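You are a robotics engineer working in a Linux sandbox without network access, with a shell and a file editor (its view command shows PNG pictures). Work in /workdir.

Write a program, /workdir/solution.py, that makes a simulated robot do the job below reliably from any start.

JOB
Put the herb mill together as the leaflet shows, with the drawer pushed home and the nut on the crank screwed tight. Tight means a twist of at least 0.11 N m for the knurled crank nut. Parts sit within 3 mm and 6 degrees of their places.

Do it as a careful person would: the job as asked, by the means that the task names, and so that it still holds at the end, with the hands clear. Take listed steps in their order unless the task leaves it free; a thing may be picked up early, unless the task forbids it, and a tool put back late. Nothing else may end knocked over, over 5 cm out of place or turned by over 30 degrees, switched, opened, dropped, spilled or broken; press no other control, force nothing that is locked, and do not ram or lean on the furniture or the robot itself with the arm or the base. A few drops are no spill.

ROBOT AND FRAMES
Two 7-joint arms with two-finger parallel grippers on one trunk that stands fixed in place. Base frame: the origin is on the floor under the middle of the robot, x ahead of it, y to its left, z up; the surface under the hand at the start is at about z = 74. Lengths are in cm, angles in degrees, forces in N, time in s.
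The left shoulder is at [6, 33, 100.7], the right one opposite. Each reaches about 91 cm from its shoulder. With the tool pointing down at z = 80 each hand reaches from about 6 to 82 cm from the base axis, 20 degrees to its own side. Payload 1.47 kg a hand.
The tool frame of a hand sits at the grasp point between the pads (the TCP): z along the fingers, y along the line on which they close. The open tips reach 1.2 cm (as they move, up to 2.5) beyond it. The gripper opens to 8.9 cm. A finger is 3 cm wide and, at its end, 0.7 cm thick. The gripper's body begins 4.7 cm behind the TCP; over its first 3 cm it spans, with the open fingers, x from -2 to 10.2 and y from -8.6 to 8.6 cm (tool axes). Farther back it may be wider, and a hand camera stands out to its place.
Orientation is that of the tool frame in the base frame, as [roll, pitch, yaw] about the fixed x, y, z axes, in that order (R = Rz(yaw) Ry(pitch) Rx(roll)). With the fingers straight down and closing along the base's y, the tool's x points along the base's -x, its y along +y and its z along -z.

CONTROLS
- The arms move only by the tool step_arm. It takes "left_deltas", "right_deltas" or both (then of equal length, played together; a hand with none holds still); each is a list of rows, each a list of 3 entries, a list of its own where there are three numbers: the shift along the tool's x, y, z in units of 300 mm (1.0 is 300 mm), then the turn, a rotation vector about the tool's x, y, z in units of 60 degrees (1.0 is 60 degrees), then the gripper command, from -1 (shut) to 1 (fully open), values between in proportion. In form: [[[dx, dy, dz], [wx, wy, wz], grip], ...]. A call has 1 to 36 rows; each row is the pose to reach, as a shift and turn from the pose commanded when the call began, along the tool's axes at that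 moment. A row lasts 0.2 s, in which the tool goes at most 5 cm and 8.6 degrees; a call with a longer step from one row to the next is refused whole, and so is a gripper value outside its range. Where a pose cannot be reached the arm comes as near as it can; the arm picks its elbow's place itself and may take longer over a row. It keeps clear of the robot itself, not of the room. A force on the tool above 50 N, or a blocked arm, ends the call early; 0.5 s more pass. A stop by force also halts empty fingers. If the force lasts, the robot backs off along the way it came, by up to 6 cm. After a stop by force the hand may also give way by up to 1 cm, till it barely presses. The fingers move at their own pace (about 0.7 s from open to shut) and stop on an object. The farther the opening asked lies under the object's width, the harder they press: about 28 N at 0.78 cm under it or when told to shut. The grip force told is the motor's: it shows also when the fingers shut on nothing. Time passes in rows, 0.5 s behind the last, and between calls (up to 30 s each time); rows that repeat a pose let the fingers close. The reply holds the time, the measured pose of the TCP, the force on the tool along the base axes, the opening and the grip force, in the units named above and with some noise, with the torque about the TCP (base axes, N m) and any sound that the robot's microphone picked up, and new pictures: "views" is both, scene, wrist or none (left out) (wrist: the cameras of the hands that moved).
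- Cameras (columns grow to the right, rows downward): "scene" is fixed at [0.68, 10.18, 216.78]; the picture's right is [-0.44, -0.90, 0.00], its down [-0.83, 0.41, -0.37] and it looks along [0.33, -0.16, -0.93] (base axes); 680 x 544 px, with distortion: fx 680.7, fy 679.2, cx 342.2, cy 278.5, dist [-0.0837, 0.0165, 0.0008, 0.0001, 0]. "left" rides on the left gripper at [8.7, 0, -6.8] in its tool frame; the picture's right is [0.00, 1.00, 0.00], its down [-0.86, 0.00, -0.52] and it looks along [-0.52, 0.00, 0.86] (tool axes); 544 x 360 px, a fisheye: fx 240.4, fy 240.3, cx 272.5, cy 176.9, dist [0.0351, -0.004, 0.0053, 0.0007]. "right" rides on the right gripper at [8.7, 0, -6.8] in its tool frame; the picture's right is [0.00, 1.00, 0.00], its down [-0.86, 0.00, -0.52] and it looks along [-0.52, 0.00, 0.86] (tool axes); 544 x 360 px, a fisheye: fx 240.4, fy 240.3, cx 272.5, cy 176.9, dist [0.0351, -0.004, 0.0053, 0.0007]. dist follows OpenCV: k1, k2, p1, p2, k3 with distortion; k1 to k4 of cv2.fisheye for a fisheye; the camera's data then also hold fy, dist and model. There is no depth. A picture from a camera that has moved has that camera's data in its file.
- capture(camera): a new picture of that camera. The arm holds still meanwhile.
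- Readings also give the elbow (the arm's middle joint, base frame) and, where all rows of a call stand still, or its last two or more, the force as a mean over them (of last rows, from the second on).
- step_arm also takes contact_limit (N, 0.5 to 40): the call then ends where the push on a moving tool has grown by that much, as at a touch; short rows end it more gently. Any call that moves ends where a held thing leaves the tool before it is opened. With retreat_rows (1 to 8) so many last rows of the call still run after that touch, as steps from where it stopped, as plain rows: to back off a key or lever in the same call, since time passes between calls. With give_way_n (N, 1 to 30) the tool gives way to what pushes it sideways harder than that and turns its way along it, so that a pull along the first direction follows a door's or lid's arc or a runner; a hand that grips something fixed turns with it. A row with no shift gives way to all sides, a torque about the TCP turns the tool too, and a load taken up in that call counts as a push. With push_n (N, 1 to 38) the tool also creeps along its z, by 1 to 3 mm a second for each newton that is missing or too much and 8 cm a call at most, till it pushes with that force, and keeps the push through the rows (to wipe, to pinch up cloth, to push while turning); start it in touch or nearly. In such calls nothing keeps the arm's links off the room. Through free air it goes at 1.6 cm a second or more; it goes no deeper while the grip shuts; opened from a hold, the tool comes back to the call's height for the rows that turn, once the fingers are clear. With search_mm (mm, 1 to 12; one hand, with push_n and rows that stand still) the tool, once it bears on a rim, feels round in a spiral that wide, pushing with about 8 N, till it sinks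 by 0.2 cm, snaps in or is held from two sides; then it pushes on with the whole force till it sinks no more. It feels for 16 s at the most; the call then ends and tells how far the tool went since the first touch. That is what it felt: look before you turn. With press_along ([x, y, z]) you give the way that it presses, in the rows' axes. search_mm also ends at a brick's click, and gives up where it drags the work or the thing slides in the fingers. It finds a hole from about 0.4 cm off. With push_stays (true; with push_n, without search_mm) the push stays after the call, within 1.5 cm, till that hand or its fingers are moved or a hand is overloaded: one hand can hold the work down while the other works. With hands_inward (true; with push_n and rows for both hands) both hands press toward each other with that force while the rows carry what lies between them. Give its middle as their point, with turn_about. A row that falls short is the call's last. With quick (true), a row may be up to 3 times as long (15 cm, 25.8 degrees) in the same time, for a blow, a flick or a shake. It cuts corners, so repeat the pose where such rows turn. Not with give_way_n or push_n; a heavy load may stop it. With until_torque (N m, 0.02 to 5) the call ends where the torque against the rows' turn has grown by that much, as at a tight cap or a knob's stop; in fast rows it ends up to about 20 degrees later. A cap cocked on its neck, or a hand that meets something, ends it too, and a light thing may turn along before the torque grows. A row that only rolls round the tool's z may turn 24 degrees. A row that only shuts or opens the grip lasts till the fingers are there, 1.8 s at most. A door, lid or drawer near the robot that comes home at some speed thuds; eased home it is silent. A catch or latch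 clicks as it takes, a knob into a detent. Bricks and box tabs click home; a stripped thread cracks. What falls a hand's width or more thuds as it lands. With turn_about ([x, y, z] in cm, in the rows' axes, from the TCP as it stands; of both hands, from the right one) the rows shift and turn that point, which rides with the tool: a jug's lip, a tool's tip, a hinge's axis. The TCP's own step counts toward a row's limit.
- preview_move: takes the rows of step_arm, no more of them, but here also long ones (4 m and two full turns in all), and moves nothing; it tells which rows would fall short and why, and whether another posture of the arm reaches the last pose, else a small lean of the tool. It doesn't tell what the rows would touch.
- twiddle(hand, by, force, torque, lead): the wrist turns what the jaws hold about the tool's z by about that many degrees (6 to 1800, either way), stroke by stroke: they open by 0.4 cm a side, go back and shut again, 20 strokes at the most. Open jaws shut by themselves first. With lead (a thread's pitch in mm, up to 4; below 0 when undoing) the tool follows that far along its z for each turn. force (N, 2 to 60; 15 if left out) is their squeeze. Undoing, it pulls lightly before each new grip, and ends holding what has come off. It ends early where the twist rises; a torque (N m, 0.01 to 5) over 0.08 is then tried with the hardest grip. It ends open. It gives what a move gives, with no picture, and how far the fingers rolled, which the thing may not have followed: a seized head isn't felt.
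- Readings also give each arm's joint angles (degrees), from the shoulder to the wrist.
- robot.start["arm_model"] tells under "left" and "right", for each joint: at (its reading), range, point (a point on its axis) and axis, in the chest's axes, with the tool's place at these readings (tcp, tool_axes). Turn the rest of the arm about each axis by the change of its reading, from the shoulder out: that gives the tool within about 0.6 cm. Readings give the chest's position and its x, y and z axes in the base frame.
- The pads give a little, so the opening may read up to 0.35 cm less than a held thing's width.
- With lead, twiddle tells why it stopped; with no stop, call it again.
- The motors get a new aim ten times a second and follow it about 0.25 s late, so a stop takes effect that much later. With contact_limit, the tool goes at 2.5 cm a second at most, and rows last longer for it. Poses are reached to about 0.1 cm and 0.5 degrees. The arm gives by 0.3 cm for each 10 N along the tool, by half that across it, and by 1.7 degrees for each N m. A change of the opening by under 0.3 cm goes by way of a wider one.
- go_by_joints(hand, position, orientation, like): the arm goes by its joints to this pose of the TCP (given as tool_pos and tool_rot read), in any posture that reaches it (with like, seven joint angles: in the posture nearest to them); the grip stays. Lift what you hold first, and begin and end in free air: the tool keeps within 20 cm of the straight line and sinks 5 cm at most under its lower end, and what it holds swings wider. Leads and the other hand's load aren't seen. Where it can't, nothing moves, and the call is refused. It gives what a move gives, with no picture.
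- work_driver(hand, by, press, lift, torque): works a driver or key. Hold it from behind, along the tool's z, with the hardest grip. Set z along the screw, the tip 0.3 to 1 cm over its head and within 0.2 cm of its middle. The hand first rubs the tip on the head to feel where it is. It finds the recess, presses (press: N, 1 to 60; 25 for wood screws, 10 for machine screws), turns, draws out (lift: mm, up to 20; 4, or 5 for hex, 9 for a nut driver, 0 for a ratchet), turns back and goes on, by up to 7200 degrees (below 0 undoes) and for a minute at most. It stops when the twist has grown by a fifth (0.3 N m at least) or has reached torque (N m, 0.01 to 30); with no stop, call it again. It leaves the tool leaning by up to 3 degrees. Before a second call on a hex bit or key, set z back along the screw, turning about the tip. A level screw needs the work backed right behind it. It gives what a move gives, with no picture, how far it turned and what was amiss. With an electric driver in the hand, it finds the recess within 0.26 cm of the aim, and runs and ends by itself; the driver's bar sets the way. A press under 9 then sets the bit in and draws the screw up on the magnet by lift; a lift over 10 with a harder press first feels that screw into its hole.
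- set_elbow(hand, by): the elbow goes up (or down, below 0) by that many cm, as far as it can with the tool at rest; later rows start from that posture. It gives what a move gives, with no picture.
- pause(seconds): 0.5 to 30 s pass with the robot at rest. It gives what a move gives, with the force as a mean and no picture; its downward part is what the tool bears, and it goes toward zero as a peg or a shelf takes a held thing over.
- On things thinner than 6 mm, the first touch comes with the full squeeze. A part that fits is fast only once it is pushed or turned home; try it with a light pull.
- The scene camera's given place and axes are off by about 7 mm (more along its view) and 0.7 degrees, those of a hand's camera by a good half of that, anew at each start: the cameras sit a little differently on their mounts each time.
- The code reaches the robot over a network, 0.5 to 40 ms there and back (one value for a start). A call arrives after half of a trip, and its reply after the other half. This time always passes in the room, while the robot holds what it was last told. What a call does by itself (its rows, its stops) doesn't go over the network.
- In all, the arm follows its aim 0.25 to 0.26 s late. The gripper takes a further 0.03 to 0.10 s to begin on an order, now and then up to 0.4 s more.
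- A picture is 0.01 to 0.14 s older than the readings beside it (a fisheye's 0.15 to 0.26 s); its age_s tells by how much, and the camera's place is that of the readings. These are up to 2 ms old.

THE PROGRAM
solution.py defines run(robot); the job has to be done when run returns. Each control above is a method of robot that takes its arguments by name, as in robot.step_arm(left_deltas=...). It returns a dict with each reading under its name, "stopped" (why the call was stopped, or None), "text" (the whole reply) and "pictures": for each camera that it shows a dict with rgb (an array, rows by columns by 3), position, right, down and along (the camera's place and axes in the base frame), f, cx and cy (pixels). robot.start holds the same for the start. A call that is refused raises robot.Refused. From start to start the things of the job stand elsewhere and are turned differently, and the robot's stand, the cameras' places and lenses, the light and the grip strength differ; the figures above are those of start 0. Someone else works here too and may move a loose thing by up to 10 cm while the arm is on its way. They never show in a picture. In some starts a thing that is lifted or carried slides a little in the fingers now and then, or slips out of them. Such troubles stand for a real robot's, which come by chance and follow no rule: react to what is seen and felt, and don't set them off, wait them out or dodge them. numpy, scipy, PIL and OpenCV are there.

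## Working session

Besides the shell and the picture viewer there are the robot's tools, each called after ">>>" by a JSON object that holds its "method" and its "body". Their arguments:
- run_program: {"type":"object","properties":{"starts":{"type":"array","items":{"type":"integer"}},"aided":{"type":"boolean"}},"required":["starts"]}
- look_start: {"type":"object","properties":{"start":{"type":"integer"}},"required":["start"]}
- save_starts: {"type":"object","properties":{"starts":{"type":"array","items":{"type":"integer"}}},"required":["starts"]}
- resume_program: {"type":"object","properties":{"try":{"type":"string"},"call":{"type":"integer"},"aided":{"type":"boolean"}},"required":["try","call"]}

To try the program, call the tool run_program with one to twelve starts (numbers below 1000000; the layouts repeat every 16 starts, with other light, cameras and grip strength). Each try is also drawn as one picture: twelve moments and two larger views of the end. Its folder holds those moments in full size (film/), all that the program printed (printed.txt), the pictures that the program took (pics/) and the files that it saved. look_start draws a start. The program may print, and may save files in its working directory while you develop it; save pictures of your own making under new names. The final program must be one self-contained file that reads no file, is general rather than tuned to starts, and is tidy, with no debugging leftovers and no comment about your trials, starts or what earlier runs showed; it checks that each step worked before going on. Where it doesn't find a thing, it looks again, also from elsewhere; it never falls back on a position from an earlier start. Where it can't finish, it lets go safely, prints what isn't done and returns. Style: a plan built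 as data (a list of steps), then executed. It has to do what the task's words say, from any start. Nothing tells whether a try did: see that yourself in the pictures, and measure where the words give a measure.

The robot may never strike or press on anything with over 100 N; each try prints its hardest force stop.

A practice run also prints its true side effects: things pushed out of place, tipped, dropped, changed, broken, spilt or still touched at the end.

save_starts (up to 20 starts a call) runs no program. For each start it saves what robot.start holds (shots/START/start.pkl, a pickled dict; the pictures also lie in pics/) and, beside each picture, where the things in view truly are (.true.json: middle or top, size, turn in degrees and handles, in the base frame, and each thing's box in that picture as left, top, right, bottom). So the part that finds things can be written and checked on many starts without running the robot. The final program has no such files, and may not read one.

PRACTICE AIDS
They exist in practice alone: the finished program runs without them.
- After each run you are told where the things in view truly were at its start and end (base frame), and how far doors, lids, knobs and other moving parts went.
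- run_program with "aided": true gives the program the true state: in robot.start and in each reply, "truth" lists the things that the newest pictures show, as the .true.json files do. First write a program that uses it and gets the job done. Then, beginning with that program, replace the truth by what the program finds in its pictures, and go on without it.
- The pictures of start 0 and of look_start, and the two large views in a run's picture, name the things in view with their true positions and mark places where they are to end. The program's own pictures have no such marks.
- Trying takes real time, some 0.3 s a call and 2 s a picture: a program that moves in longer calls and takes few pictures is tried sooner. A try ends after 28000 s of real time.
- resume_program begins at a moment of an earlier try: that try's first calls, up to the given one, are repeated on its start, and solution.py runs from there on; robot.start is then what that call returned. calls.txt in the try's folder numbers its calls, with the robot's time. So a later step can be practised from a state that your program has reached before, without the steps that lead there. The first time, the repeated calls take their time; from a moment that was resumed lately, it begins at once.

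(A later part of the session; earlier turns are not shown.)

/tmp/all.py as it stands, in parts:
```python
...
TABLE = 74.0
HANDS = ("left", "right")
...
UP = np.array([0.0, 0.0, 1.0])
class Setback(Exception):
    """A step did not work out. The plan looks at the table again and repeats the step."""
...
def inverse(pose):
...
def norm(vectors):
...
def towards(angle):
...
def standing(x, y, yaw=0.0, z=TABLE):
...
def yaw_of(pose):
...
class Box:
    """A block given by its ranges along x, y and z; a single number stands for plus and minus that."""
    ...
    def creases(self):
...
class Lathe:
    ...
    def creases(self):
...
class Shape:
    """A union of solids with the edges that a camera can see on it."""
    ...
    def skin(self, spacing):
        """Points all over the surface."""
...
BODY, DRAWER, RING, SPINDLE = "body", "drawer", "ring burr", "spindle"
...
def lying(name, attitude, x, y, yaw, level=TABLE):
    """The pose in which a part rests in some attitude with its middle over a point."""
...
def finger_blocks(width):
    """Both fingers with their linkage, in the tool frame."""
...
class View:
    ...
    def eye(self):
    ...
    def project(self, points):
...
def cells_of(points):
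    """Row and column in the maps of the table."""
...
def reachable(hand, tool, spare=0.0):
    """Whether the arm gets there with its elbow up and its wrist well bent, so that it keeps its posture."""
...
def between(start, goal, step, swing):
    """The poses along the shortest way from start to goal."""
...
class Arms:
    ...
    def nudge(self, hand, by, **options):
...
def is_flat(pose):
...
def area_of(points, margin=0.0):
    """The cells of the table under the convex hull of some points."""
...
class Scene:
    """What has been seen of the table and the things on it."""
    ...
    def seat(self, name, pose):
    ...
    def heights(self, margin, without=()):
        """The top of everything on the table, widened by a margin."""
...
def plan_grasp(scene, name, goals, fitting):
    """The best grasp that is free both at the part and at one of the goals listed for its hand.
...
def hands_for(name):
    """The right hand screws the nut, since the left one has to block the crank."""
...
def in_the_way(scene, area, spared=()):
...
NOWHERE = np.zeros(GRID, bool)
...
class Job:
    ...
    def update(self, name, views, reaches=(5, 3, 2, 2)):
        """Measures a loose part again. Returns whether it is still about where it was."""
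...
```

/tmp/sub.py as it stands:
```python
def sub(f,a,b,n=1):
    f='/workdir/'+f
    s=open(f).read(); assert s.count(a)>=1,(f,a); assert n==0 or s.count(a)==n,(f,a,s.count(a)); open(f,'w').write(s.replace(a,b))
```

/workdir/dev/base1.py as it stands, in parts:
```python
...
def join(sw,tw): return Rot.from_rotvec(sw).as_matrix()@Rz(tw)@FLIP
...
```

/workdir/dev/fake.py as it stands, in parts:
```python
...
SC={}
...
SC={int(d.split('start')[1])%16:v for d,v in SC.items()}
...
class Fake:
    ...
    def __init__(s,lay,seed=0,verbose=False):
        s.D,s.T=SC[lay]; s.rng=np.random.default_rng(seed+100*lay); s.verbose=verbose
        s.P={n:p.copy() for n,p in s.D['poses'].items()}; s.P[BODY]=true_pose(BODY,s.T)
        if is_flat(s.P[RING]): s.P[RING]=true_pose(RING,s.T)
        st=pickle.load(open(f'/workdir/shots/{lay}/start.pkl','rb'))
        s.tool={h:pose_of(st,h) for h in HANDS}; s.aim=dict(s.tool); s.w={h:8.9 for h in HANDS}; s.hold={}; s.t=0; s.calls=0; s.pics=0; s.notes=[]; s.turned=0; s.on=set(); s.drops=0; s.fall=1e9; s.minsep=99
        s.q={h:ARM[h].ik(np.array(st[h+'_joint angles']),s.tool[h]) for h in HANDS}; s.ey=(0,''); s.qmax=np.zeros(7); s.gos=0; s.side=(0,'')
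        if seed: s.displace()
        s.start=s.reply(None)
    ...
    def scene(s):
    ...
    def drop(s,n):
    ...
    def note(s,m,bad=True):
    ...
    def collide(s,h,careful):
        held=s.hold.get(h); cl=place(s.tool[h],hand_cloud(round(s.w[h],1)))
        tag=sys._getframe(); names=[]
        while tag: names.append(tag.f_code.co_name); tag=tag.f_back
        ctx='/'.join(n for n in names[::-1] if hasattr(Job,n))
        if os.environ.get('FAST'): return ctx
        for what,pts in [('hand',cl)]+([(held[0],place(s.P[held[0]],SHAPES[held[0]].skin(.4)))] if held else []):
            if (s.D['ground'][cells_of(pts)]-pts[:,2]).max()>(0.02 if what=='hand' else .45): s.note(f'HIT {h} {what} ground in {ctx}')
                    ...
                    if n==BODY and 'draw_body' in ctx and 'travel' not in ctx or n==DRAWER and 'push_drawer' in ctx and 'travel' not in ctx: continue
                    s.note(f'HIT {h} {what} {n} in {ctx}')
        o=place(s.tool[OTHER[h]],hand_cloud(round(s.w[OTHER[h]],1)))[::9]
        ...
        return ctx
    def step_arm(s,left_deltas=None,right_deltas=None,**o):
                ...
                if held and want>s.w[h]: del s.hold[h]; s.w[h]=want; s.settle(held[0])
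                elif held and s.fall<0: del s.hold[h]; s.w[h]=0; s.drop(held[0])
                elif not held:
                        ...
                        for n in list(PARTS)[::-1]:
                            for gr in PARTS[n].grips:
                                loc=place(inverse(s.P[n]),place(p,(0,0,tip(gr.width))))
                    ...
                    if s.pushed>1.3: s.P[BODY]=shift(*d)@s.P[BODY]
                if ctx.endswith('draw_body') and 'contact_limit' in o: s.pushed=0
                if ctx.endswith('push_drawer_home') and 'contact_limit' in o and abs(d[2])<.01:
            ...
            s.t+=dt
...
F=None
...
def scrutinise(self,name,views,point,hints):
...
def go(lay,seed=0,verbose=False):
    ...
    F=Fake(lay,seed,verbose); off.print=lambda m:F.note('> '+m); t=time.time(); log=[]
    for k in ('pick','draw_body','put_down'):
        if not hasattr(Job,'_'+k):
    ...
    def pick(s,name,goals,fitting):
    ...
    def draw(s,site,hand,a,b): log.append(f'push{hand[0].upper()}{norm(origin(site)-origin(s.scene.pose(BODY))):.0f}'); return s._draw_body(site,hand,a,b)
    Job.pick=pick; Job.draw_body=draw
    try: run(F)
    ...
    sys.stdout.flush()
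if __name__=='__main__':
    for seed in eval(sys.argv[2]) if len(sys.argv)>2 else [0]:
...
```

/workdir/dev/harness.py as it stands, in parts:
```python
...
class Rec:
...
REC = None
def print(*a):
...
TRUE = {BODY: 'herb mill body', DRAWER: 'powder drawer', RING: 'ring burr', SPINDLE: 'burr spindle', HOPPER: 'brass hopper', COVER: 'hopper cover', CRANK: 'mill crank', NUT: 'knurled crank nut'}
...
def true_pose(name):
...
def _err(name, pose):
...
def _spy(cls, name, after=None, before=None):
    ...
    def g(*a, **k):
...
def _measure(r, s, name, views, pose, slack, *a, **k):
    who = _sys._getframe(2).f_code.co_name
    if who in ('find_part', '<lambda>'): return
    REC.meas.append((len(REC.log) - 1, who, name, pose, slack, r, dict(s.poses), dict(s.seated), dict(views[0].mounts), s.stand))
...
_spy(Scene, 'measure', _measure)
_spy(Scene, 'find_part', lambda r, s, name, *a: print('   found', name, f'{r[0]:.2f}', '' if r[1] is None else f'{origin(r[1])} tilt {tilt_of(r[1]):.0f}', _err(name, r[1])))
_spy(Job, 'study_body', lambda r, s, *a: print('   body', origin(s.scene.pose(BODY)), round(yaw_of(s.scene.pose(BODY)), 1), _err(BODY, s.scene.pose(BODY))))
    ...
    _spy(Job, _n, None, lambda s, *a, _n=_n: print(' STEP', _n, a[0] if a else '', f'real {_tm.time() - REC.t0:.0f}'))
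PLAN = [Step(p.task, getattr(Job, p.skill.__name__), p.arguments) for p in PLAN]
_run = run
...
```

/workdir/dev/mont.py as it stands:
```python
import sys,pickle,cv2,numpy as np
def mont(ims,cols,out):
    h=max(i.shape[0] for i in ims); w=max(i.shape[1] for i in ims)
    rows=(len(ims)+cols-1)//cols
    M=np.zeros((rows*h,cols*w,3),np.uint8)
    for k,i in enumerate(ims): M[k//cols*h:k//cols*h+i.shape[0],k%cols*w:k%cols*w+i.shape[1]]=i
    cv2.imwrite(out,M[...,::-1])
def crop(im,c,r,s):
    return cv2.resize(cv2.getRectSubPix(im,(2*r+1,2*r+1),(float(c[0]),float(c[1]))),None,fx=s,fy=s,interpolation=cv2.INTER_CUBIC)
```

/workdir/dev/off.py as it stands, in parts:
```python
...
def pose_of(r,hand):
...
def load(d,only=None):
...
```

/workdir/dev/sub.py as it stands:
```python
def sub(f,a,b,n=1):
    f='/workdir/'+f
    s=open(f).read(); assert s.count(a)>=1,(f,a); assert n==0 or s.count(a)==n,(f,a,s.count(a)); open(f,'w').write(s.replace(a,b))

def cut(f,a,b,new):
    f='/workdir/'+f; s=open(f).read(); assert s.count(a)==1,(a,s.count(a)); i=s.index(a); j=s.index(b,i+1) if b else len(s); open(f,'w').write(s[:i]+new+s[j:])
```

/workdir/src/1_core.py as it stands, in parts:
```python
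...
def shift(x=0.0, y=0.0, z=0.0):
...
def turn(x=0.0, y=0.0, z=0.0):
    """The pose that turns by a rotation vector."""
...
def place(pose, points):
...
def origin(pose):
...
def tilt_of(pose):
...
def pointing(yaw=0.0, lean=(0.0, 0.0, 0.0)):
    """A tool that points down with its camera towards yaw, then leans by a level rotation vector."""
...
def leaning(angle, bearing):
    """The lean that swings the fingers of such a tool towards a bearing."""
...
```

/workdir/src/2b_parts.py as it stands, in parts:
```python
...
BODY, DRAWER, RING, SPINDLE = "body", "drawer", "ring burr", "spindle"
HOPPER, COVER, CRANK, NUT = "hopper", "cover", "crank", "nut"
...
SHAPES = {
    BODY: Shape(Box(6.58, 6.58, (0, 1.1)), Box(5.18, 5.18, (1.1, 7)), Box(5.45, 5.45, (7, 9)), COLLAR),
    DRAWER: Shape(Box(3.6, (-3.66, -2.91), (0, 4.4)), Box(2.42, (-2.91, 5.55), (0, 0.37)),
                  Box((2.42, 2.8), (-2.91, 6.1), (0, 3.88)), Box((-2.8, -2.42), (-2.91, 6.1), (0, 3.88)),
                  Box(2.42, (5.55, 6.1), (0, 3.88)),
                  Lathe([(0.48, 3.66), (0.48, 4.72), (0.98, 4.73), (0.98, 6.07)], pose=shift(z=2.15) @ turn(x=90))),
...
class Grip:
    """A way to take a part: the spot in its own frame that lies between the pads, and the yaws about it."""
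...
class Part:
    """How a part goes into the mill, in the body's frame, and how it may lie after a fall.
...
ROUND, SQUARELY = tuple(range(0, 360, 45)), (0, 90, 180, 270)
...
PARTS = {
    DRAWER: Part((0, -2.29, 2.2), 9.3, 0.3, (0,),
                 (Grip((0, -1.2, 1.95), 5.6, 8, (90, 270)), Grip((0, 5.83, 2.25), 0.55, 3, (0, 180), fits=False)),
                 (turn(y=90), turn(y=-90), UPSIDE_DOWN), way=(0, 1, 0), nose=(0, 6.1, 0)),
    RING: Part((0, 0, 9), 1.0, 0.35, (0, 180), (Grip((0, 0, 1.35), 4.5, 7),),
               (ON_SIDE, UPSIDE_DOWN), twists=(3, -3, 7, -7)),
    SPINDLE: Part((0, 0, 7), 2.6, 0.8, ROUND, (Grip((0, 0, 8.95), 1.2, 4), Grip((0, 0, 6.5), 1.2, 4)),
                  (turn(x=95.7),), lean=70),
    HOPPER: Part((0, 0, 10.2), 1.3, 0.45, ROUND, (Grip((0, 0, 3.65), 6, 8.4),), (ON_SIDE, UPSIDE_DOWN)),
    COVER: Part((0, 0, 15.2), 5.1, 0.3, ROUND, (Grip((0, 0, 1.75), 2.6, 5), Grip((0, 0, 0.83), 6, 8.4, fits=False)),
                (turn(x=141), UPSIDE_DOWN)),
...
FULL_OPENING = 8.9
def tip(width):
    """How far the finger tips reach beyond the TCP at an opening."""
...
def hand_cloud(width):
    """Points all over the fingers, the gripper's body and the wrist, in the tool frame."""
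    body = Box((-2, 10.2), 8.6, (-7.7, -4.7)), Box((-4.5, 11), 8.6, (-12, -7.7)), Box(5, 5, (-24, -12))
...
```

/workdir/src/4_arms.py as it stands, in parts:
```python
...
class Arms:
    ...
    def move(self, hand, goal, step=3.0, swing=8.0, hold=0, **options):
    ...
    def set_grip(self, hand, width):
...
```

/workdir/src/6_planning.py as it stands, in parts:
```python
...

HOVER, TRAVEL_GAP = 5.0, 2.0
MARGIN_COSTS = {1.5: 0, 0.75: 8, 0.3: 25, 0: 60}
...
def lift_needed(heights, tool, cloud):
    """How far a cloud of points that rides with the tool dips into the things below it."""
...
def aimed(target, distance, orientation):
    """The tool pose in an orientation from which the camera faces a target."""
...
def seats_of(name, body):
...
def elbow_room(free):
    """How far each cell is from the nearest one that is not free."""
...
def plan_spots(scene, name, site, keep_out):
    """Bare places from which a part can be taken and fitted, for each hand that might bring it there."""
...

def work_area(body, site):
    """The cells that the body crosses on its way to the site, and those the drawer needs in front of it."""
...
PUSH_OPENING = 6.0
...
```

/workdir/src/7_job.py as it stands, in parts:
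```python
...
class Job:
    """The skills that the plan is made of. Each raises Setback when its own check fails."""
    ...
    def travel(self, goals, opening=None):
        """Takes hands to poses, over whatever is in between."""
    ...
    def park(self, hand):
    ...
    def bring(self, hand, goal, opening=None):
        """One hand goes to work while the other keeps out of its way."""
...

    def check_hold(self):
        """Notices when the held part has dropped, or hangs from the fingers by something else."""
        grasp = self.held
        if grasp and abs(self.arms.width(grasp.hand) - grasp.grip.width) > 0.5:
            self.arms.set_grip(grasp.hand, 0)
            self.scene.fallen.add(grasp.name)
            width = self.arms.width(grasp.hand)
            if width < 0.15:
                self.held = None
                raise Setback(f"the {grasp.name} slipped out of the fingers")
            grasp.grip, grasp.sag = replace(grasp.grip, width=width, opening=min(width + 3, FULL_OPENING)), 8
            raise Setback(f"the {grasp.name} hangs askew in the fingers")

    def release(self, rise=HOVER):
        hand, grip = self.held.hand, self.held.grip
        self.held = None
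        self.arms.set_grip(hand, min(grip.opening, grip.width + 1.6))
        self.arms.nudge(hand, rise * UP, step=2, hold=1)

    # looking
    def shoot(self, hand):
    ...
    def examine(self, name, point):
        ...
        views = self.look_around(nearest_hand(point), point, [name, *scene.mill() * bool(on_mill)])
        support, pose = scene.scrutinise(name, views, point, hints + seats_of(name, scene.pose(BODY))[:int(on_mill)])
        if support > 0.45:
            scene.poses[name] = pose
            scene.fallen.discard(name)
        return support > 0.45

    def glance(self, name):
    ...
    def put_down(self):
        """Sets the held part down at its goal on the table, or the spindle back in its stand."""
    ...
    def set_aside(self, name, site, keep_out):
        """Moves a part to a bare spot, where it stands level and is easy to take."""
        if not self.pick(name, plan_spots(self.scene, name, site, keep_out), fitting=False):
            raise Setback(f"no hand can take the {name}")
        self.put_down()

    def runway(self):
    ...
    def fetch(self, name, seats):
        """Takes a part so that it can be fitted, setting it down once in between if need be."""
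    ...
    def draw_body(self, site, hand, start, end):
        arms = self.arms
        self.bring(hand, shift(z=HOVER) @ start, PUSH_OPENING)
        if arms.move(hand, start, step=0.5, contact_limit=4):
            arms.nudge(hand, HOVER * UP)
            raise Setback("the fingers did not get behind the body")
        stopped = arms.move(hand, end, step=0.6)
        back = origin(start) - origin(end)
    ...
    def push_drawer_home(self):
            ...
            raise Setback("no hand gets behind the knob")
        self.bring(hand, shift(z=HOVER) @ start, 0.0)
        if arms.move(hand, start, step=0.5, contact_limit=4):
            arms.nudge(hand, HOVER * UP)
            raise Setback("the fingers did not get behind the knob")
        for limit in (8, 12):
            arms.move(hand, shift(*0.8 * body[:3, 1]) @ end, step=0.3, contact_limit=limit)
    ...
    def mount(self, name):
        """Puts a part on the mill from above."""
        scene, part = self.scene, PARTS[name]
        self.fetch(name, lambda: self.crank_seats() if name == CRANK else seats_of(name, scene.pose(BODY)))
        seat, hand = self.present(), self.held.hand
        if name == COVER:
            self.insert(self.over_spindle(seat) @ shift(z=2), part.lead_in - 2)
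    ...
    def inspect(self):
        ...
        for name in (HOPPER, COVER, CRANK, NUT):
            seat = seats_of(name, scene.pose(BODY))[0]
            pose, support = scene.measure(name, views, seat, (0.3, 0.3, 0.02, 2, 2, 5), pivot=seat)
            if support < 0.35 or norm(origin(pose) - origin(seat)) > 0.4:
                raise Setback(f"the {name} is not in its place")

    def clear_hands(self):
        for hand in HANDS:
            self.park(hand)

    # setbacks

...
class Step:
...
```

```bash
cd /workdir && cat > build.sh <<'E'
#!/bin/bash
cd /workdir
cat src/1_core.py src/2_shapes.py src/2b_parts.py src/3_vision.py src/4_arms.py src/5_scene.py src/6_planning.py src/7_job.py > solution.py
[ "$1" = dev ] && cat dev/harness.py $2 >> solution.py
python3 -c "import ast;ast.parse(open('solution.py').read())" && wc -l solution.py
E
cat > dev/exp_hand.py <<'E'

def hand_pics(job):
    arms = job.arms
    job.park('left'); job.park('right')
    L = shift(52, 2, 96) @ pointing(90, leaning(75, 270))
    for roll in (0, 90):
        job.travel({'left': L})
        arms.move('left', L @ turn(z=-roll))
        job.travel({'right': aimed(np.array([52, 8, 97.0]), 27, pointing(0, leaning(50, 20)))})
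        for w in ((8.9, 4.0, 0) if roll == 0 else (4.0,)):
            arms.set_grip('left', w); arms.move('left', arms.aim['left'])
            job.shoot('right')
        job.park('right')
        arms.move('left', L)
PLAN = [Step('x', hand_pics)]
ATTEMPTS = 1
E
./build.sh dev dev/exp_hand.py
cd dev && python3 - <<'E'
from sub import *
f='dev/fake.py'
sub(f,"elif held and s.fall<0: del s.hold[h]; s.w[h]=0; s.drop(held[0])","elif held and s.fall<0: del s.hold[h]; s.w[h]=0; s.drop(held[0]); stopped='left the tool'")
sub(f,"for gr in PARTS[n].grips:","for gr in sorted(PARTS[n].grips,key=lambda g:-g.width):")
f='dev/harness.py'
sub(f,"if who in ('find_part', '<lambda>'): return","if who in ('find_part', '<lambda>', 'match'): return")
sub(f,"""_spy(Scene, 'find_part', lambda r, s, name, *a: print('   found', name, f'{r[0]:.2f}', '' if r[1] is None else f'{origin(r[1])} tilt {tilt_of(r[1]):.0f}', _err(name, r[1])))""",
"""def _found(tag, name, r):
    print('   ' + tag, name, f'{r[0]:.2f}', f'{place(r[1], SHAPES[name].middle)} tilt {tilt_of(r[1]):.0f}', _err(name, r[1]) if tilt_of(r[1]) < 20 else REC.truth.get(TRUE[name]) and [REC.truth[TRUE[name]][k] for k in ('centre', 'tilt')])
_spy(Scene, 'find_part', lambda r, s, name, *a: _found('found', name, r[0]))
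def _scr(r, s, name, views, point, hints):
    _found('SCRUTINISED', name, r); REC.meas.append((len(REC.log) - 1, 'scrutinise', name, point, hints, r, dict(s.poses), dict(s.seated), dict(views[0].mounts), s.stand))
_spy(Scene, 'scrutinise', _scr)
def _dump(s, *a):
    _pk.dump((s.scene.__dict__, dict(s.mounts)), open(f'scene{len(REC.log) - 1}.pkl', 'wb'))
_spy(Job, 'recover', None, _dump)""")
sub(f,"PLAN = [Step(p.task","_spy(Job, 'put_down', None, lambda s: print('  PUT', s.held.name, origin(s.held.goal), round(tilt_of(s.held.goal))))\nPLAN = [Step(p.task")
E
cd .. && ./build.sh dev dev/exp_hand.py
```

```text
1993 solution.py
2002 solution.py
```

>>> {"method": "run_program", "body": {"starts": [0], "aided": true}}

```text
start 0: the program ran to its end; ended at 56 s after 25 calls; force stops 0; side effects: none; picture: runs/017_start0/film.png
truly, at the start (base frame, cm): herb mill body middle [58.1, -1.8, 78.8], turned 71.0 degrees; powder drawer middle [62.0, 29.5, 77.0], turned -90.0 degrees; ring burr middle [36.7, 8.2, 75.1], turned -85.0 degrees; burr spindle middle [66.6, 14.0, 81.4], turned -90.0 degrees; brass hopper middle [57.2, -15.6, 76.8], turned -14.0 degrees; hopper cover middle [45.7, -18.0, 75.2], turned 97.0 degrees; mill crank middle [40.4, -39.0, 75.9], turned 28.0 degrees; knurled crank nut middle [57.2, -32.8, 75.7], turned 138.0 degrees; burr board middle [62.1, 22.0, 75.5], turned -90.0 degrees; crank board middle [61.1, -35.2, 74.5], turned -87.0 degrees
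truly, at the end (base frame, cm): herb mill body middle [58.1, -1.8, 78.8], turned 71.0 degrees; powder drawer middle [62.0, 29.5, 77.0], turned -90.0 degrees; ring burr middle [36.7, 8.2, 75.1], turned -85.0 degrees; burr spindle middle [66.6, 14.0, 81.4], turned -90.0 degrees; brass hopper middle [57.2, -15.6, 76.8], turned -14.0 degrees; hopper cover middle [45.7, -18.0, 75.2], turned 97.0 degrees; mill crank middle [40.4, -39.0, 75.9], turned 28.0 degrees; knurled crank nut middle [57.2, -32.8, 75.7], turned 138.0 degrees; crank board middle [61.1, -35.2, 74.5], turned -87.0 degrees; burr board middle [62.1, 22.0, 75.5], turned -90.0 degrees; mill leaflet middle [88.4, -24.8, 87.3], turned -84.0 degrees
[56] The herb mill is put together.
```

```bash
cd /workdir/dev && cat > t10.py <<'E'
from off import *
d='/workdir/runs/017_start0'
V,m=load(d); L=pickle.load(open(d+'/rec.pkl','rb')); ims=[]
for v in V:
    r=[x[2] for x in L[:v.call] if 'left_tool_pos' in x[2]][-1]; T=pose_of(r,'left'); w=r['left_grip_width']
    im=cv2.resize(v.lens['rgb'],None,fx=1.6,fy=1.6,interpolation=cv2.INTER_CUBIC); im=(255*(im/255.)**.6).astype(np.uint8)
    for b in finger_blocks(w)+[Box((-2, 10.2), 8.6, (-7.7, -4.7)), Box((-4.5, 11), 8.6, (-12, -7.7)), Box(5, 5, (-24, -12))]:
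        for p,_ in b.creases():
            cv2.polylines(im,[(v.project(place(T,p))*1.6).astype(np.int32)],False,(255,0,0),1)
    ims.append(im)
cv2.imwrite('/tmp/a.png',np.vstack([np.hstack(ims[:2]),np.hstack(ims[2:4])])[...,::-1])
E
python3 t10.py
```

```text
(no output)
```

View /tmp/a.png

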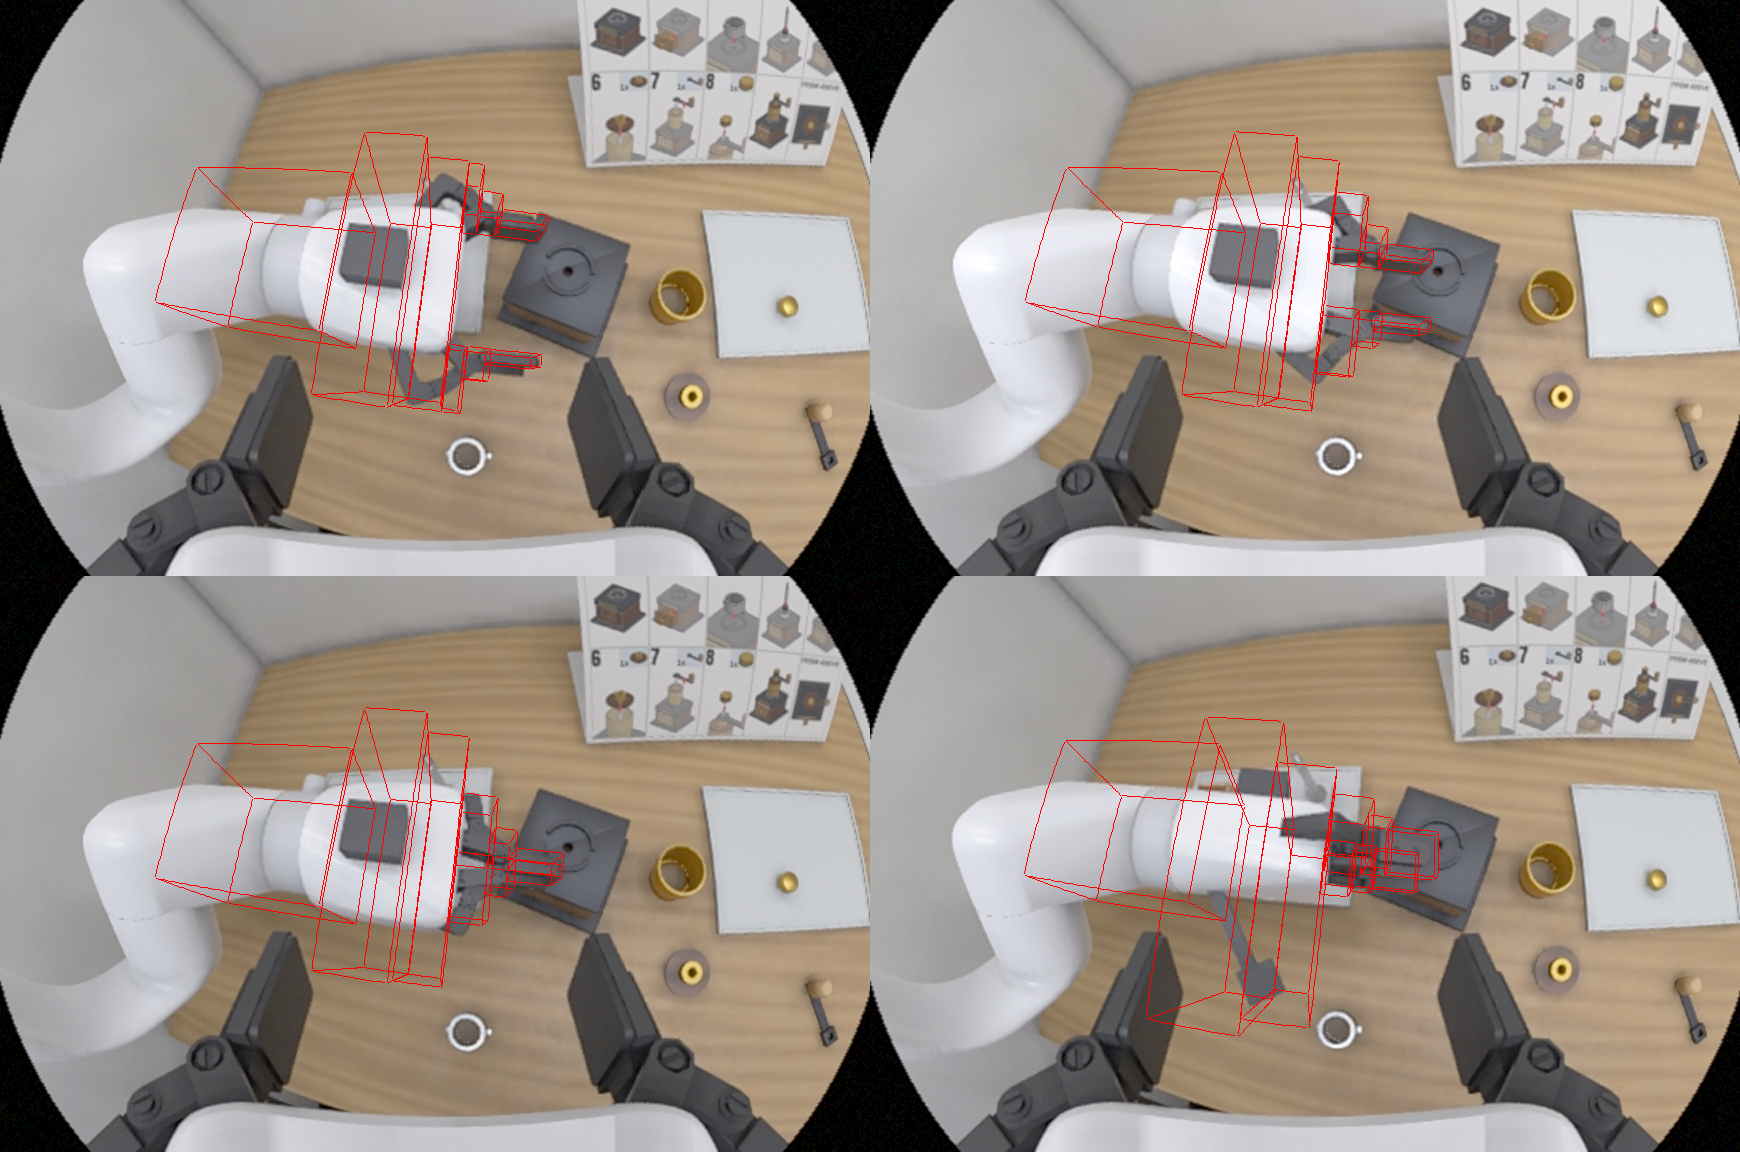

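```bash
cd /workdir/dev && cat > t11.py <<'E'
from off import *
d='/workdir/runs/017_start0'
V,m=load(d); L=pickle.load(open(d+'/rec.pkl','rb')); ims=[]
k=16
for i,v in enumerate(V):
    r=[x[2] for x in L[:v.call] if 'left_tool_pos' in x[2]][-1]; T=pose_of(r,'left'); w=r['left_grip_width']
    zz,aa=np.meshgrid(np.arange(-26,4,1/k),np.arange(-12,12,1/k))
    P=np.stack([0*aa,aa,zz] if i<3 else [aa,0*aa,zz],-1)
    u=v.project(place(T,P)).astype(np.float32); im=cv2.remap(v.lens['rgb'],u[...,0],u[...,1],cv2.INTER_CUBIC); im=(255*(im/255.)**.7).astype(np.uint8)
    print(i,w,place(inverse(T),origin(v.eye)))
    for z in range(-26,4,2): cv2.line(im,((z+26)*k,0),((z+26)*k,24*k),(255,0,0) if z%10==0 else (255,200,200),1); cv2.putText(im,str(z),((z+26)*k,12),0,.35,(0,0,255))
    for a in range(-12,12,2): cv2.line(im,(0,(a+12)*k),(30*k,(a+12)*k),(255,0,0) if a%10==0 else (255,200,200),1); cv2.putText(im,str(a),(0,(a+12)*k),0,.35,(0,0,255))
    ims.append(im)
cv2.imwrite('/tmp/a.png',np.vstack([np.hstack(ims[:2]),np.hstack(ims[2:4])])[...,::-1])
E
python3 t11.py
```

```text
0 8.9 [-25.56  -7.03  -5.09]
1 3.95 [-25.56  -7.04  -5.09]
2 0.01 [-25.56  -7.04  -5.09]
3 3.99 [  7.28 -25.43  -5.12]
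```

View /tmp/a.png

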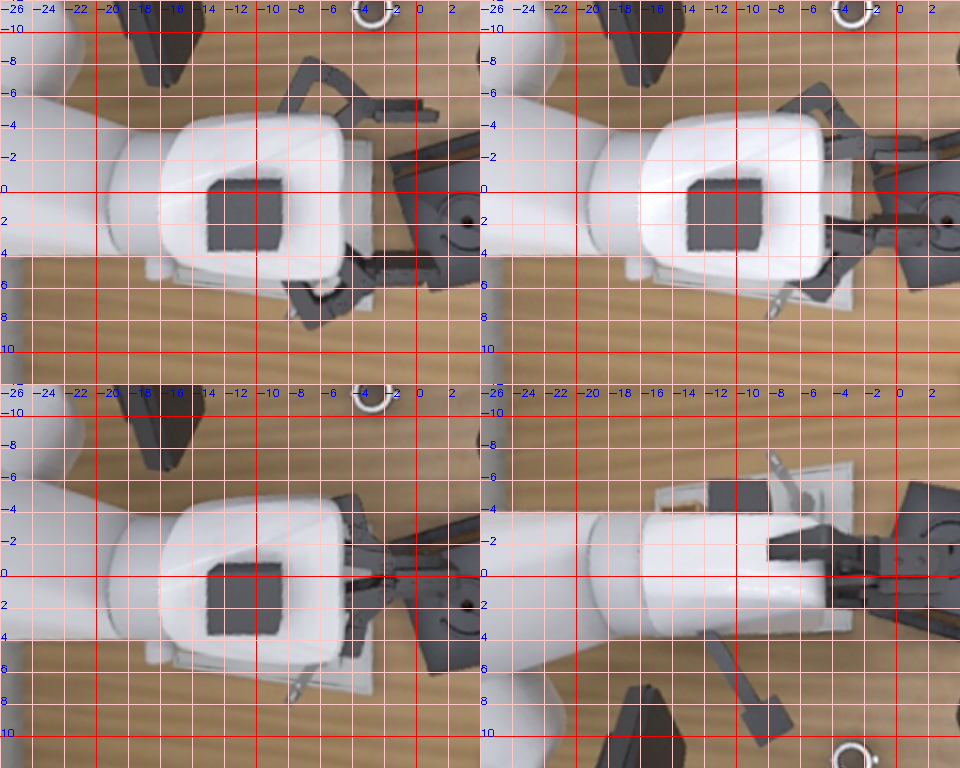

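```bash
cd /workdir/dev && python3 - <<'E'
from sub import *
f='src/2b_parts.py'
cut(f,'    """Points all over the fingers, the gripper',None,'''    """Points all over the fingers, knuckles, palm, camera and wrist, in the tool frame."""
    body = (Box(2.2, 5.3 + 0.4 * width, (-9, -3.4)), Box((-5, 4), 5.5, (-17, -7.7)),
            Box((3, 10.8), 3, (-12.5, -5.5)), Box(5, 5, (-24, -17)))
    return np.vstack([Shape(box).skin(0.6) for box in finger_blocks(width)] + [Shape(box).skin(1.1) for box in body])
''')
f='src/6_planning.py'
sub(f,'''def work_area(body, site):''','''def plan_shove(scene, name):
    """Shut fingers push a part that no hand can take further into the open. Returns (hand, start, end)."""
    points = place(scene.pose(name), SHAPES[name].points)
    middle, floor = place(scene.pose(name), SHAPES[name].middle), points[:, 2].min()
    others, everything = scene.heights(0.3, [name]), scene.heights(0.3)
    room = np.minimum(elbow_room(scene.table & (others < TABLE + 2)), 12)
    ways = sorted(range(0, 360, 15), key=lambda way: -room[cells_of(middle + SHOVE * towards(way))])
    leans = [np.zeros(3)] + [leaning(angle, way) for angle in (20, 40) for way in range(0, 360, 45)]
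    for way in ways:
        line = SHOVE * towards(way)
        track = area_of(np.vstack([points, points + line])) & ~area_of(points, 0.5)
        if others[track].max() > floor + 0.2 or not scene.table[track].all():
            continue
        in_line = points[np.abs((points - middle) @ towards(way + 90)) < 0.8]
        behind = middle + (np.min((in_line - middle) @ towards(way), initial=0) - 2.2) * towards(way)
        for lean, yaw, hand in product(leans, SQUARELY, HANDS):
            start = shift(*behind[:2], floor) @ pointing(way + yaw, lean) @ shift(z=-tip(0))
            start = shift(z=floor + 0.3 - place(start, hand_cloud(0.0))[:, 2].min()) @ start
            end = shift(*line) @ start
            if (all(reachable(hand, shift(z=z) @ pose) for pose in (start, end) for z in (0, HOVER))
                    and lift_needed(everything, start, hand_cloud(0.0)) < 0
                    and all(lift_needed(others, pose, hand_cloud(0.0)) < 0 for pose in between(start, end, 1, 8))):
                return hand, start, end
    raise Setback(f"no hand can get at the {name}")


def work_area(body, site):''')
sub(f,"HOVER, TRAVEL_GAP = 5.0, 2.0","HOVER, TRAVEL_GAP, SHOVE = 5.0, 2.0, 8.0")
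f='src/7_job.py'
sub(f,'''        if not self.pick(name, plan_spots(self.scene, name, site, keep_out), fitting=False):
            raise Setback(f"no hand can take the {name}")
        self.put_down()
''','''        if self.pick(name, plan_spots(self.scene, name, site, keep_out), fitting=False):
            self.put_down()
        else:
            self.shove(name)

    def shove(self, name):
        hand, start, end = plan_shove(self.scene, name)
        self.descend(hand, start, 0.0, f"the fingers did not get behind the {name}")
        self.arms.move(hand, end, step=0.5, contact_limit=8)
        way = origin(self.arms.pose(hand)) - origin(start)
        self.arms.nudge(hand, -way / max(norm(way), 1))
        self.arms.nudge(hand, HOVER * UP)
        self.scene.poses[name] = shift(*0.8 * way[:2]) @ self.scene.pose(name)
        self.scene.fallen.add(name)
''')
sub(f,'''    def check_hold(self):''','''    def descend(self, hand, goal, opening, complaint):
        """Brings an empty hand over a pose and feels its way down to it."""
        self.bring(hand, shift(z=HOVER) @ goal, opening)
        if self.arms.move(hand, goal, step=0.5, contact_limit=4):
            self.arms.nudge(hand, HOVER * UP)
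            raise Setback(complaint)

    def check_hold(self):''')
sub(f,'''        self.bring(hand, shift(z=HOVER) @ start, PUSH_OPENING)
        if arms.move(hand, start, step=0.5, contact_limit=4):
            arms.nudge(hand, HOVER * UP)
            raise Setback("the fingers did not get behind the body")
''','''        self.descend(hand, start, PUSH_OPENING, "the fingers did not get behind the body")
''')
sub(f,'''        self.bring(hand, shift(z=HOVER) @ start, 0.0)
        if arms.move(hand, start, step=0.5, contact_limit=4):
            arms.nudge(hand, HOVER * UP)
            raise Setback("the fingers did not get behind the knob")
''','''        self.descend(hand, start, 0.0, "the fingers did not get behind the knob")
''')
cut(f,'''    def check_hold(self):''','''    def release(self''','''    def check_hold(self):
        """Notices when the held part has dropped, or hangs from the fingers by something else."""
        grasp, arms, scene = self.held, self.arms, self.scene
        if grasp is None or abs(arms.width(grasp.hand) - grasp.grip.width) < 0.5:
            return
        scene.fallen.add(grasp.name)
        tips = place(arms.pose(grasp.hand), (0, 0, tip(0)))
        if SPINDLE in scene.seated and norm(tips - place(scene.pose(SPINDLE), (0, 0, 10))) < 4:
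            self.release(2 * HOVER)
            raise Setback(f"the {grasp.name} slipped out of the fingers round the spindle")
        arms.set_grip(grasp.hand, 0)
        width = arms.width(grasp.hand)
        if width < 0.15:
            self.held = None
            raise Setback(f"the {grasp.name} slipped out of the fingers")
        grasp.grip, grasp.sag = replace(grasp.grip, width=width, opening=min(width + 3, FULL_OPENING)), 8
        raise Setback(f"the {grasp.name} hangs askew in the fingers")

''')
sub(f,'''        support, pose = scene.scrutinise(name, views, point, hints + seats_of(name, scene.pose(BODY))[:int(on_mill)])
        if support > 0.45:
            scene.poses[name] = pose
            scene.fallen.discard(name)
        return support > 0.45
''','''        seat = seats_of(name, scene.pose(BODY))[0]
        support, pose = scene.scrutinise(name, views, point, hints + [seat] * bool(on_mill))
        if support < 0.45:
            return False
        scene.poses[name] = pose
        scene.fallen.discard(name)
        if name != NUT and norm(origin(pose) - origin(seat)) < 0.3 and tilt_of(pose) < 10:
            scene.seat(name, pose)
        return True
''')
sub(f,'''        scene, part = self.scene, PARTS[name]
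        self.fetch(name, lambda: self.crank''','''        scene, part = self.scene, PARTS[name]
        if name in scene.seated:
            return
        self.fetch(name, lambda: self.crank''')
f='dev/fake.py'
sub(f,"    Job.pick=pick;","""    def shove(s,name):
        h,a,b=plan_shove(s.scene,name); log.append(f'SHOVE{h[0].upper()}{tilt_of(turn(x=180)@a):.0f}'); F.shoved=name; s._shove(name); F.shoved=None
    Job.shove=shove; Job.pick=pick;""")
sub(f,"for k in ('pick','draw_body','put_down'):","for k in ('pick','draw_body','put_down','shove'):")
sub(f,"                if ctx.endswith('draw_body') and 'contact_limit' in o: s.pushed=0","""                if ctx.endswith('descend') and 'contact_limit' in o: s.pushed=0
                if ctx.endswith('shove') and 'contact_limit' in o:
                    s.pushed+=norm(d)
                    if s.pushed>1: s.P[s.shoved]=shift(*d)@s.P[s.shoved]""")
sub(f,"                    s.note(f'HIT {h} {what} {n} in {ctx}')","                    if ctx.endswith('shove') and n==s.shoved: continue\n                    s.note(f'HIT {h} {what} {n} in {ctx}')")
sub(f,"s.drops=0;","s.drops=0; s.shoved=None;")
E
cat > all.sh <<'E'
#!/bin/bash
cd /workdir/dev
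A="${2:-range(16)}"
(OMP_NUM_THREADS=1 python3 fake.py "list($A)[0::2]" "${1:-[0]}" > /tmp/f0.txt 2>&1 & OMP_NUM_THREADS=1 python3 fake.py "list($A)[1::2]" "${1:-[0]}" > /tmp/f1.txt 2>&1; wait); cat /tmp/f0.txt /tmp/f1.txt | grep -v "HANDS 1 in tighten\|elbow y\|slipped out of the fingers$" | sed 's/slide_drawer_in/sdi/g; s/bring\///g; s/\/travel//g' | cut -c1-200
E
time DROP=0.35 ./all.sh '[0]' '[1,3,5,7]'
```

```text
L1 s0 t=842 calls=187 pics=135 cpu=83 err=50.76 crank=-138 site=(58,0) sep=12 pushR12 draL rin~L24 rinL rinL spiL
       dropped ring burr at [59. 21. 75.] tilt 0
       dropped spindle at [60. 13. 76.] tilt 96
       > set the spindle through the ring: no hand can get at the spindle
       > Not done: set the spindle through the ring; put the hopper on; put the cover on; put the crank on the square; start the nut on its thread; screw the nut tight; turn the crank to the side; che
L5 s0 t=843 calls=292 pics=97 cpu=135 err=0.07 crank=4 site=(52,10) sep=1 pushL10 draL rin~L8 rinL spiL hopR cov~L8 covR cov~L148 cov~R110 cov~R148 covR craL nutR
       dropped cover at [62.  9. 76.] tilt 180
       settled cover from tilt 72 to 141
       dropped cover at [ 44. -14.  76.] tilt 180
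       dropped cover at [ 41. -12.  74.] tilt 0
L3 s0 t=782 calls=182 pics=121 cpu=80 err=40.61 crank=-178 site=(58,-1) sep=12 hop~R draL rinL spiL spi~L90 spiR70 spiL70
       dropped spindle at [78.  9. 76.] tilt 96
       settled spindle from tilt 96 to 96
       dropped spindle at [ 48. -12.  76.] tilt 96
       dropped spindle at [48. -2. 76.] tilt 96
       > set the spindle through the ring: no hand can get at the spindle
       > Not done: set the spindle through the ring; put the hopper on; put the cover on; put the crank on the square; start the nut on its thread; screw the nut tight; turn the crank to the side; che
L7 s0 t=993 calls=347 pics=110 cpu=120 err=0.07 crank=4 site=(55,8) sep=1 rin~L cra~L pushL21 draL rinL spiL spiL70 hopR cov~L24 cov~R148 cov~R110 covR craR nut~R8 nutR nut~L122 nut~R70 nutR
       dropped spindle at [61. 17. 76.] tilt 96
       dropped cover at [58. -9. 77.] tilt 141
       settled cover from tilt 72 to 141
       settled cover from tilt 35 to 0
       dropped nut at [44. 16. 76.] tilt 180
       settled nut from tilt 90 to 90
real	3m39.190s
user	6m51.212s
sys	0m2.333s
```

```bash
cd /workdir/dev && cat > t12.py <<'E'
from fake import *
import fake
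SITE={0:(48,0),1:(58,0),2:(52,4),3:(58,-1),4:(59,-4),5:(52,10),6:(54,-3),7:(55,8),8:(43,10),9:(58,-2),10:(52,10),11:(56,-4),12:(45,0),13:(56,4),14:(52,10),15:(48,14)}
ORDER=list(PARTS)
def case(name,att,seed):
    rng=np.random.default_rng(seed); lay=int(rng.integers(16)); D,T=SC[lay]
    S=Scene(); S.__dict__.update(D); S.poses=dict(D['poses']); S.seated={}; S.complete=True; S.fallen=set()
    B=S.poses[BODY]=standing(*SITE[lay],yaw_of(true_pose(BODY,T))); src=origin(S.poses.pop(name))
    for n in ORDER[:ORDER.index(name)]: S.seat(n,seats_of(n,B)[0])
    for n in in_the_way(S,work_area(B,B)): S.poses.pop(n)
    H=S.heights(0.0); mid=src+rng.uniform(.2,1)*(origin(B)-src)
    for k in range(999):
        xy=mid[:2]+rng.normal(size=2)*(1.5+k*.03); p=lying(name,att,*xy,rng.uniform(0,360)); pts=place(p,SHAPES[name].points); g=H[cells_of(pts)]
        if g.max()==g.min()<75 and S.table[cells_of(pts)].all():
            S.poses[name]=standing(*origin(p)[:2],yaw_of(p),g.max()) if tilt_of(att)<.1 else shift(z=g.max()-74)@p; return lay,S
def solve(S,name):
    B=S.pose(BODY); goals={h:[(0,s) for s in seats_of(name,B)] for h in hands_for(name)}
    if (is_flat(S.pose(name)) or name==SPINDLE) and plan_grasp(S,name,goals,True): return 'fit'
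    sp=plan_spots(S,name,B,NOWHERE if name!=DRAWER else work_area(B,B))
    if not any(sp.values()): return 'NOSPOT'
    g=plan_grasp(S,name,sp,False)
    if g: return f'aside{tilt_of(g.goal):.0f}'
    try: plan_shove(S,name); return 'shove'
    except Setback: return 'FAIL'
def draw(S,name):
    H=S.heights(0.0); im=cv2.applyColorMap(np.uint8(np.clip((H-74)*25,0,255)),cv2.COLORMAP_VIRIDIS); r,c=cells_of(place(S.pose(name),SHAPES[name].middle))
    im=np.pad(im,((80,80),(80,80),(0,0)))[r:r+160,c:c+160]; return cv2.resize(im[::-1,::-1],(320,320))
if __name__=='__main__':
    ims=[]
    for name in eval(sys.argv[1]):
        for att in [np.eye(4)]*(name!=SPINDLE)+list(PARTS[name].fallen)*(name!=DRAWER):
            out=[]; t=time.time()
            for seed in eval(sys.argv[2]):
                lay,S=case(name,att,seed); r=solve(S,name); out.append(r if r not in('FAIL','NOSPOT') else f'{r}({seed})')
                if r in('FAIL','NOSPOT'): im=draw(S,name); cv2.putText(im,f'{name} {seed} {origin(S.pose(name)).round()}',(0,15),0,.5,(255,255,255)); ims.append(im)
            print(name,round(tilt_of(att)),f'{(time.time()-t)/len(out):.1f}s',' '.join(out),flush=True)
    if ims:
        ims=ims[:12]; ims+=[0*ims[0]]*(-len(ims)%4); cv2.imwrite(sys.argv[3] if len(sys.argv)>3 else '/tmp/a.png',np.vstack([np.hstack(ims[i:i+4]) for i in range(0,len(ims),4)]))
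E
time OMP_NUM_THREADS=1 python3 t12.py '[SPINDLE]' 'range(40)'
```

```text
spindle 96 2.3s aside96 aside96 fit fit fit shove aside96 aside96 shove shove aside96 FAIL(11) aside96 fit shove FAIL(15) aside96 shove shove FAIL(19) aside96 shove aside96 FAIL(23) aside96 aside96 aside96 fit shove shove aside96 fit shove fit shove FAIL(35) FAIL(36) FAIL(37) aside96 aside96
real	1m31.478s
user	1m28.667s
sys	0m0.658s
```

View /tmp/a.png

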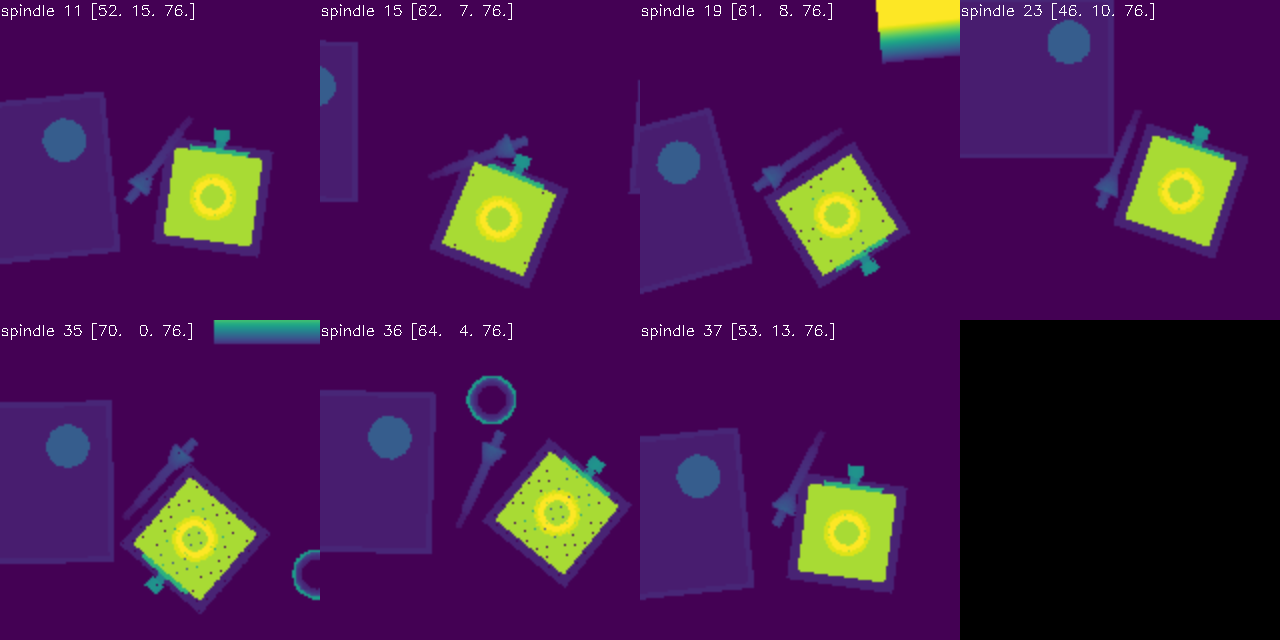

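```bash
cd /workdir/dev && python3 - <<'E'
from sub import *
f='src/2b_parts.py'
sub(f,"""    SPINDLE: Part((0, 0, 7), 2.6, 0.8, ROUND, (Grip((0, 0, 8.95), 1.2, 4), Grip((0, 0, 6.5), 1.2, 4)),
""","""    SPINDLE: Part((0, 0, 7), 2.6, 0.8, ROUND,
                  (Grip((0, 0, 8.95), 1.2, 3.6), Grip((0, 0, 6.5), 1.2, 3),
                   Grip((0, 0, 0.3), 1, 3, fits=False), Grip((0, 0, 11.4), 1.1, 3, fits=False)),
""")
f='src/6_planning.py'
cut(f,'def plan_shove(','def work_area','''def plan_shove(scene, name):
    """Shut fingers push a part that no hand can take further into the open. Returns (hand, start, end)."""
    points, fingers = place(scene.pose(name), SHAPES[name].points), hand_cloud(0.0)
    middle, floor = points.mean(axis=0), points[:, 2].min()
    others, everything = scene.heights(0.3, [name]), scene.heights(0.3)
    room = np.minimum(elbow_room(scene.table & (others < TABLE + 2)), 12)
    leans = [np.zeros(3)] + [leaning(angle, way) for angle in (20, 40) for way in range(0, 360, 45)]

    def cost(way, length):
        track = points + np.linspace(1, length, 8)[:, None, None] * towards(way)
        return 60 * np.mean(others[cells_of(track)] > floor + 0.2) - room[cells_of(track[-1])].mean()

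    for way, length in sorted(product(range(0, 360, 15), SHOVES), key=lambda option: cost(*option))[:30]:
        in_line = points[np.abs((points - middle) @ towards(way + 90)) < 0.8]
        behind = middle + (np.min((in_line - middle) @ towards(way), initial=0) - 2) * towards(way)
        for lean, yaw, rise in product(leans, SQUARELY, (0.25, 1.2)):
            start = shift(*behind[:2]) @ pointing(way + yaw, lean) @ shift(z=-tip(0))
            start = shift(z=floor + rise - place(start, fingers)[:, 2].min()) @ start
            end = shift(*length * towards(way)) @ start
            if (floor + rise + 0.4 < in_line[:, 2].max(initial=0) and lift_needed(everything, start, fingers) < 0
                    and all(lift_needed(others, pose, fingers) < 0 for pose in between(start, end, 1, 8))):
                for hand in HANDS:
                    if all(reachable(hand, shift(z=z) @ pose) for pose in (start, end) for z in (0, HOVER)):
                        return hand, start, end
    raise Setback(f"no hand can get at the {name}")


''')
sub(f,"HOVER, TRAVEL_GAP, SHOVE = 5.0, 2.0, 8.0","HOVER, TRAVEL_GAP, SHOVES = 5.0, 2.0, (5, 9)")
E
(OMP_NUM_THREADS=1 python3 t12.py '[SPINDLE]' 'range(60)' /tmp/a.png > /tmp/o1.txt &  OMP_NUM_THREADS=1 python3 t12.py '[DRAWER,RING,HOPPER,NUT,CRANK]' 'range(8)' /tmp/b.png > /tmp/o2.txt; wait); cat /tmp/o1.txt /tmp/o2.txt
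```

```text
Still running in the background as job /tmp/bash_jobs.1000/49f81d1e10c9 (pid 5961).
```

```bash
sleep 60; cat /tmp/o1.txt /tmp/o2.txt
```

```text
spindle 96 2.4s fit aside96 fit fit fit fit aside96 aside96 aside96 aside96 aside96 aside96 aside96 fit aside96 shove fit fit fit aside96 fit aside96 fit aside96 aside96 fit fit fit aside96 aside96 aside96 fit aside96 fit fit aside96 aside96 aside96 aside96 aside96 aside96 aside96 aside96 fit fit fit fit shove aside96 aside96 aside96 aside96 aside96 aside96 aside96 aside96 fit aside96 aside96 aside96
drawer 0 0.5s fit fit fit aside0 fit aside0 fit aside0
ring burr 0 0.2s fit fit fit fit fit fit fit fit
ring burr 90 2.3s aside35 aside20 aside0 aside0 aside0 aside90 shove aside0
ring burr 180 19.1s aside80 aside80 aside80 aside80 aside80 aside80 aside80 aside80
hopper 0 0.3s aside0 fit fit fit fit fit fit fit
hopper 90 1.7s aside0 aside20 aside0 aside0 aside0 aside20 aside20 shove
hopper 180 13.5s aside72 aside72 aside72 aside72 aside72 aside72 aside72 aside72
nut 0 1.3s fit aside0 fit fit aside0 aside0 fit aside0
nut 90 2.8s aside0 aside20 aside90 aside0 aside90 shove aside35 shove
nut 180 15.7s aside90 aside90 aside90 aside90 aside90 aside90 aside90 aside90
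crank 0 2.2s aside0 fit aside0 aside0 fit aside0 aside0 aside0
crank 90 1.6s aside0 aside20 aside0 aside0 aside0 aside20 aside90 aside0
crank 90 3.4s aside20 aside35 aside90 shove shove shove aside90 aside20
crank 160 15.3s aside72 aside35 aside72 aside72 aside35 aside72 aside35 aside72
```

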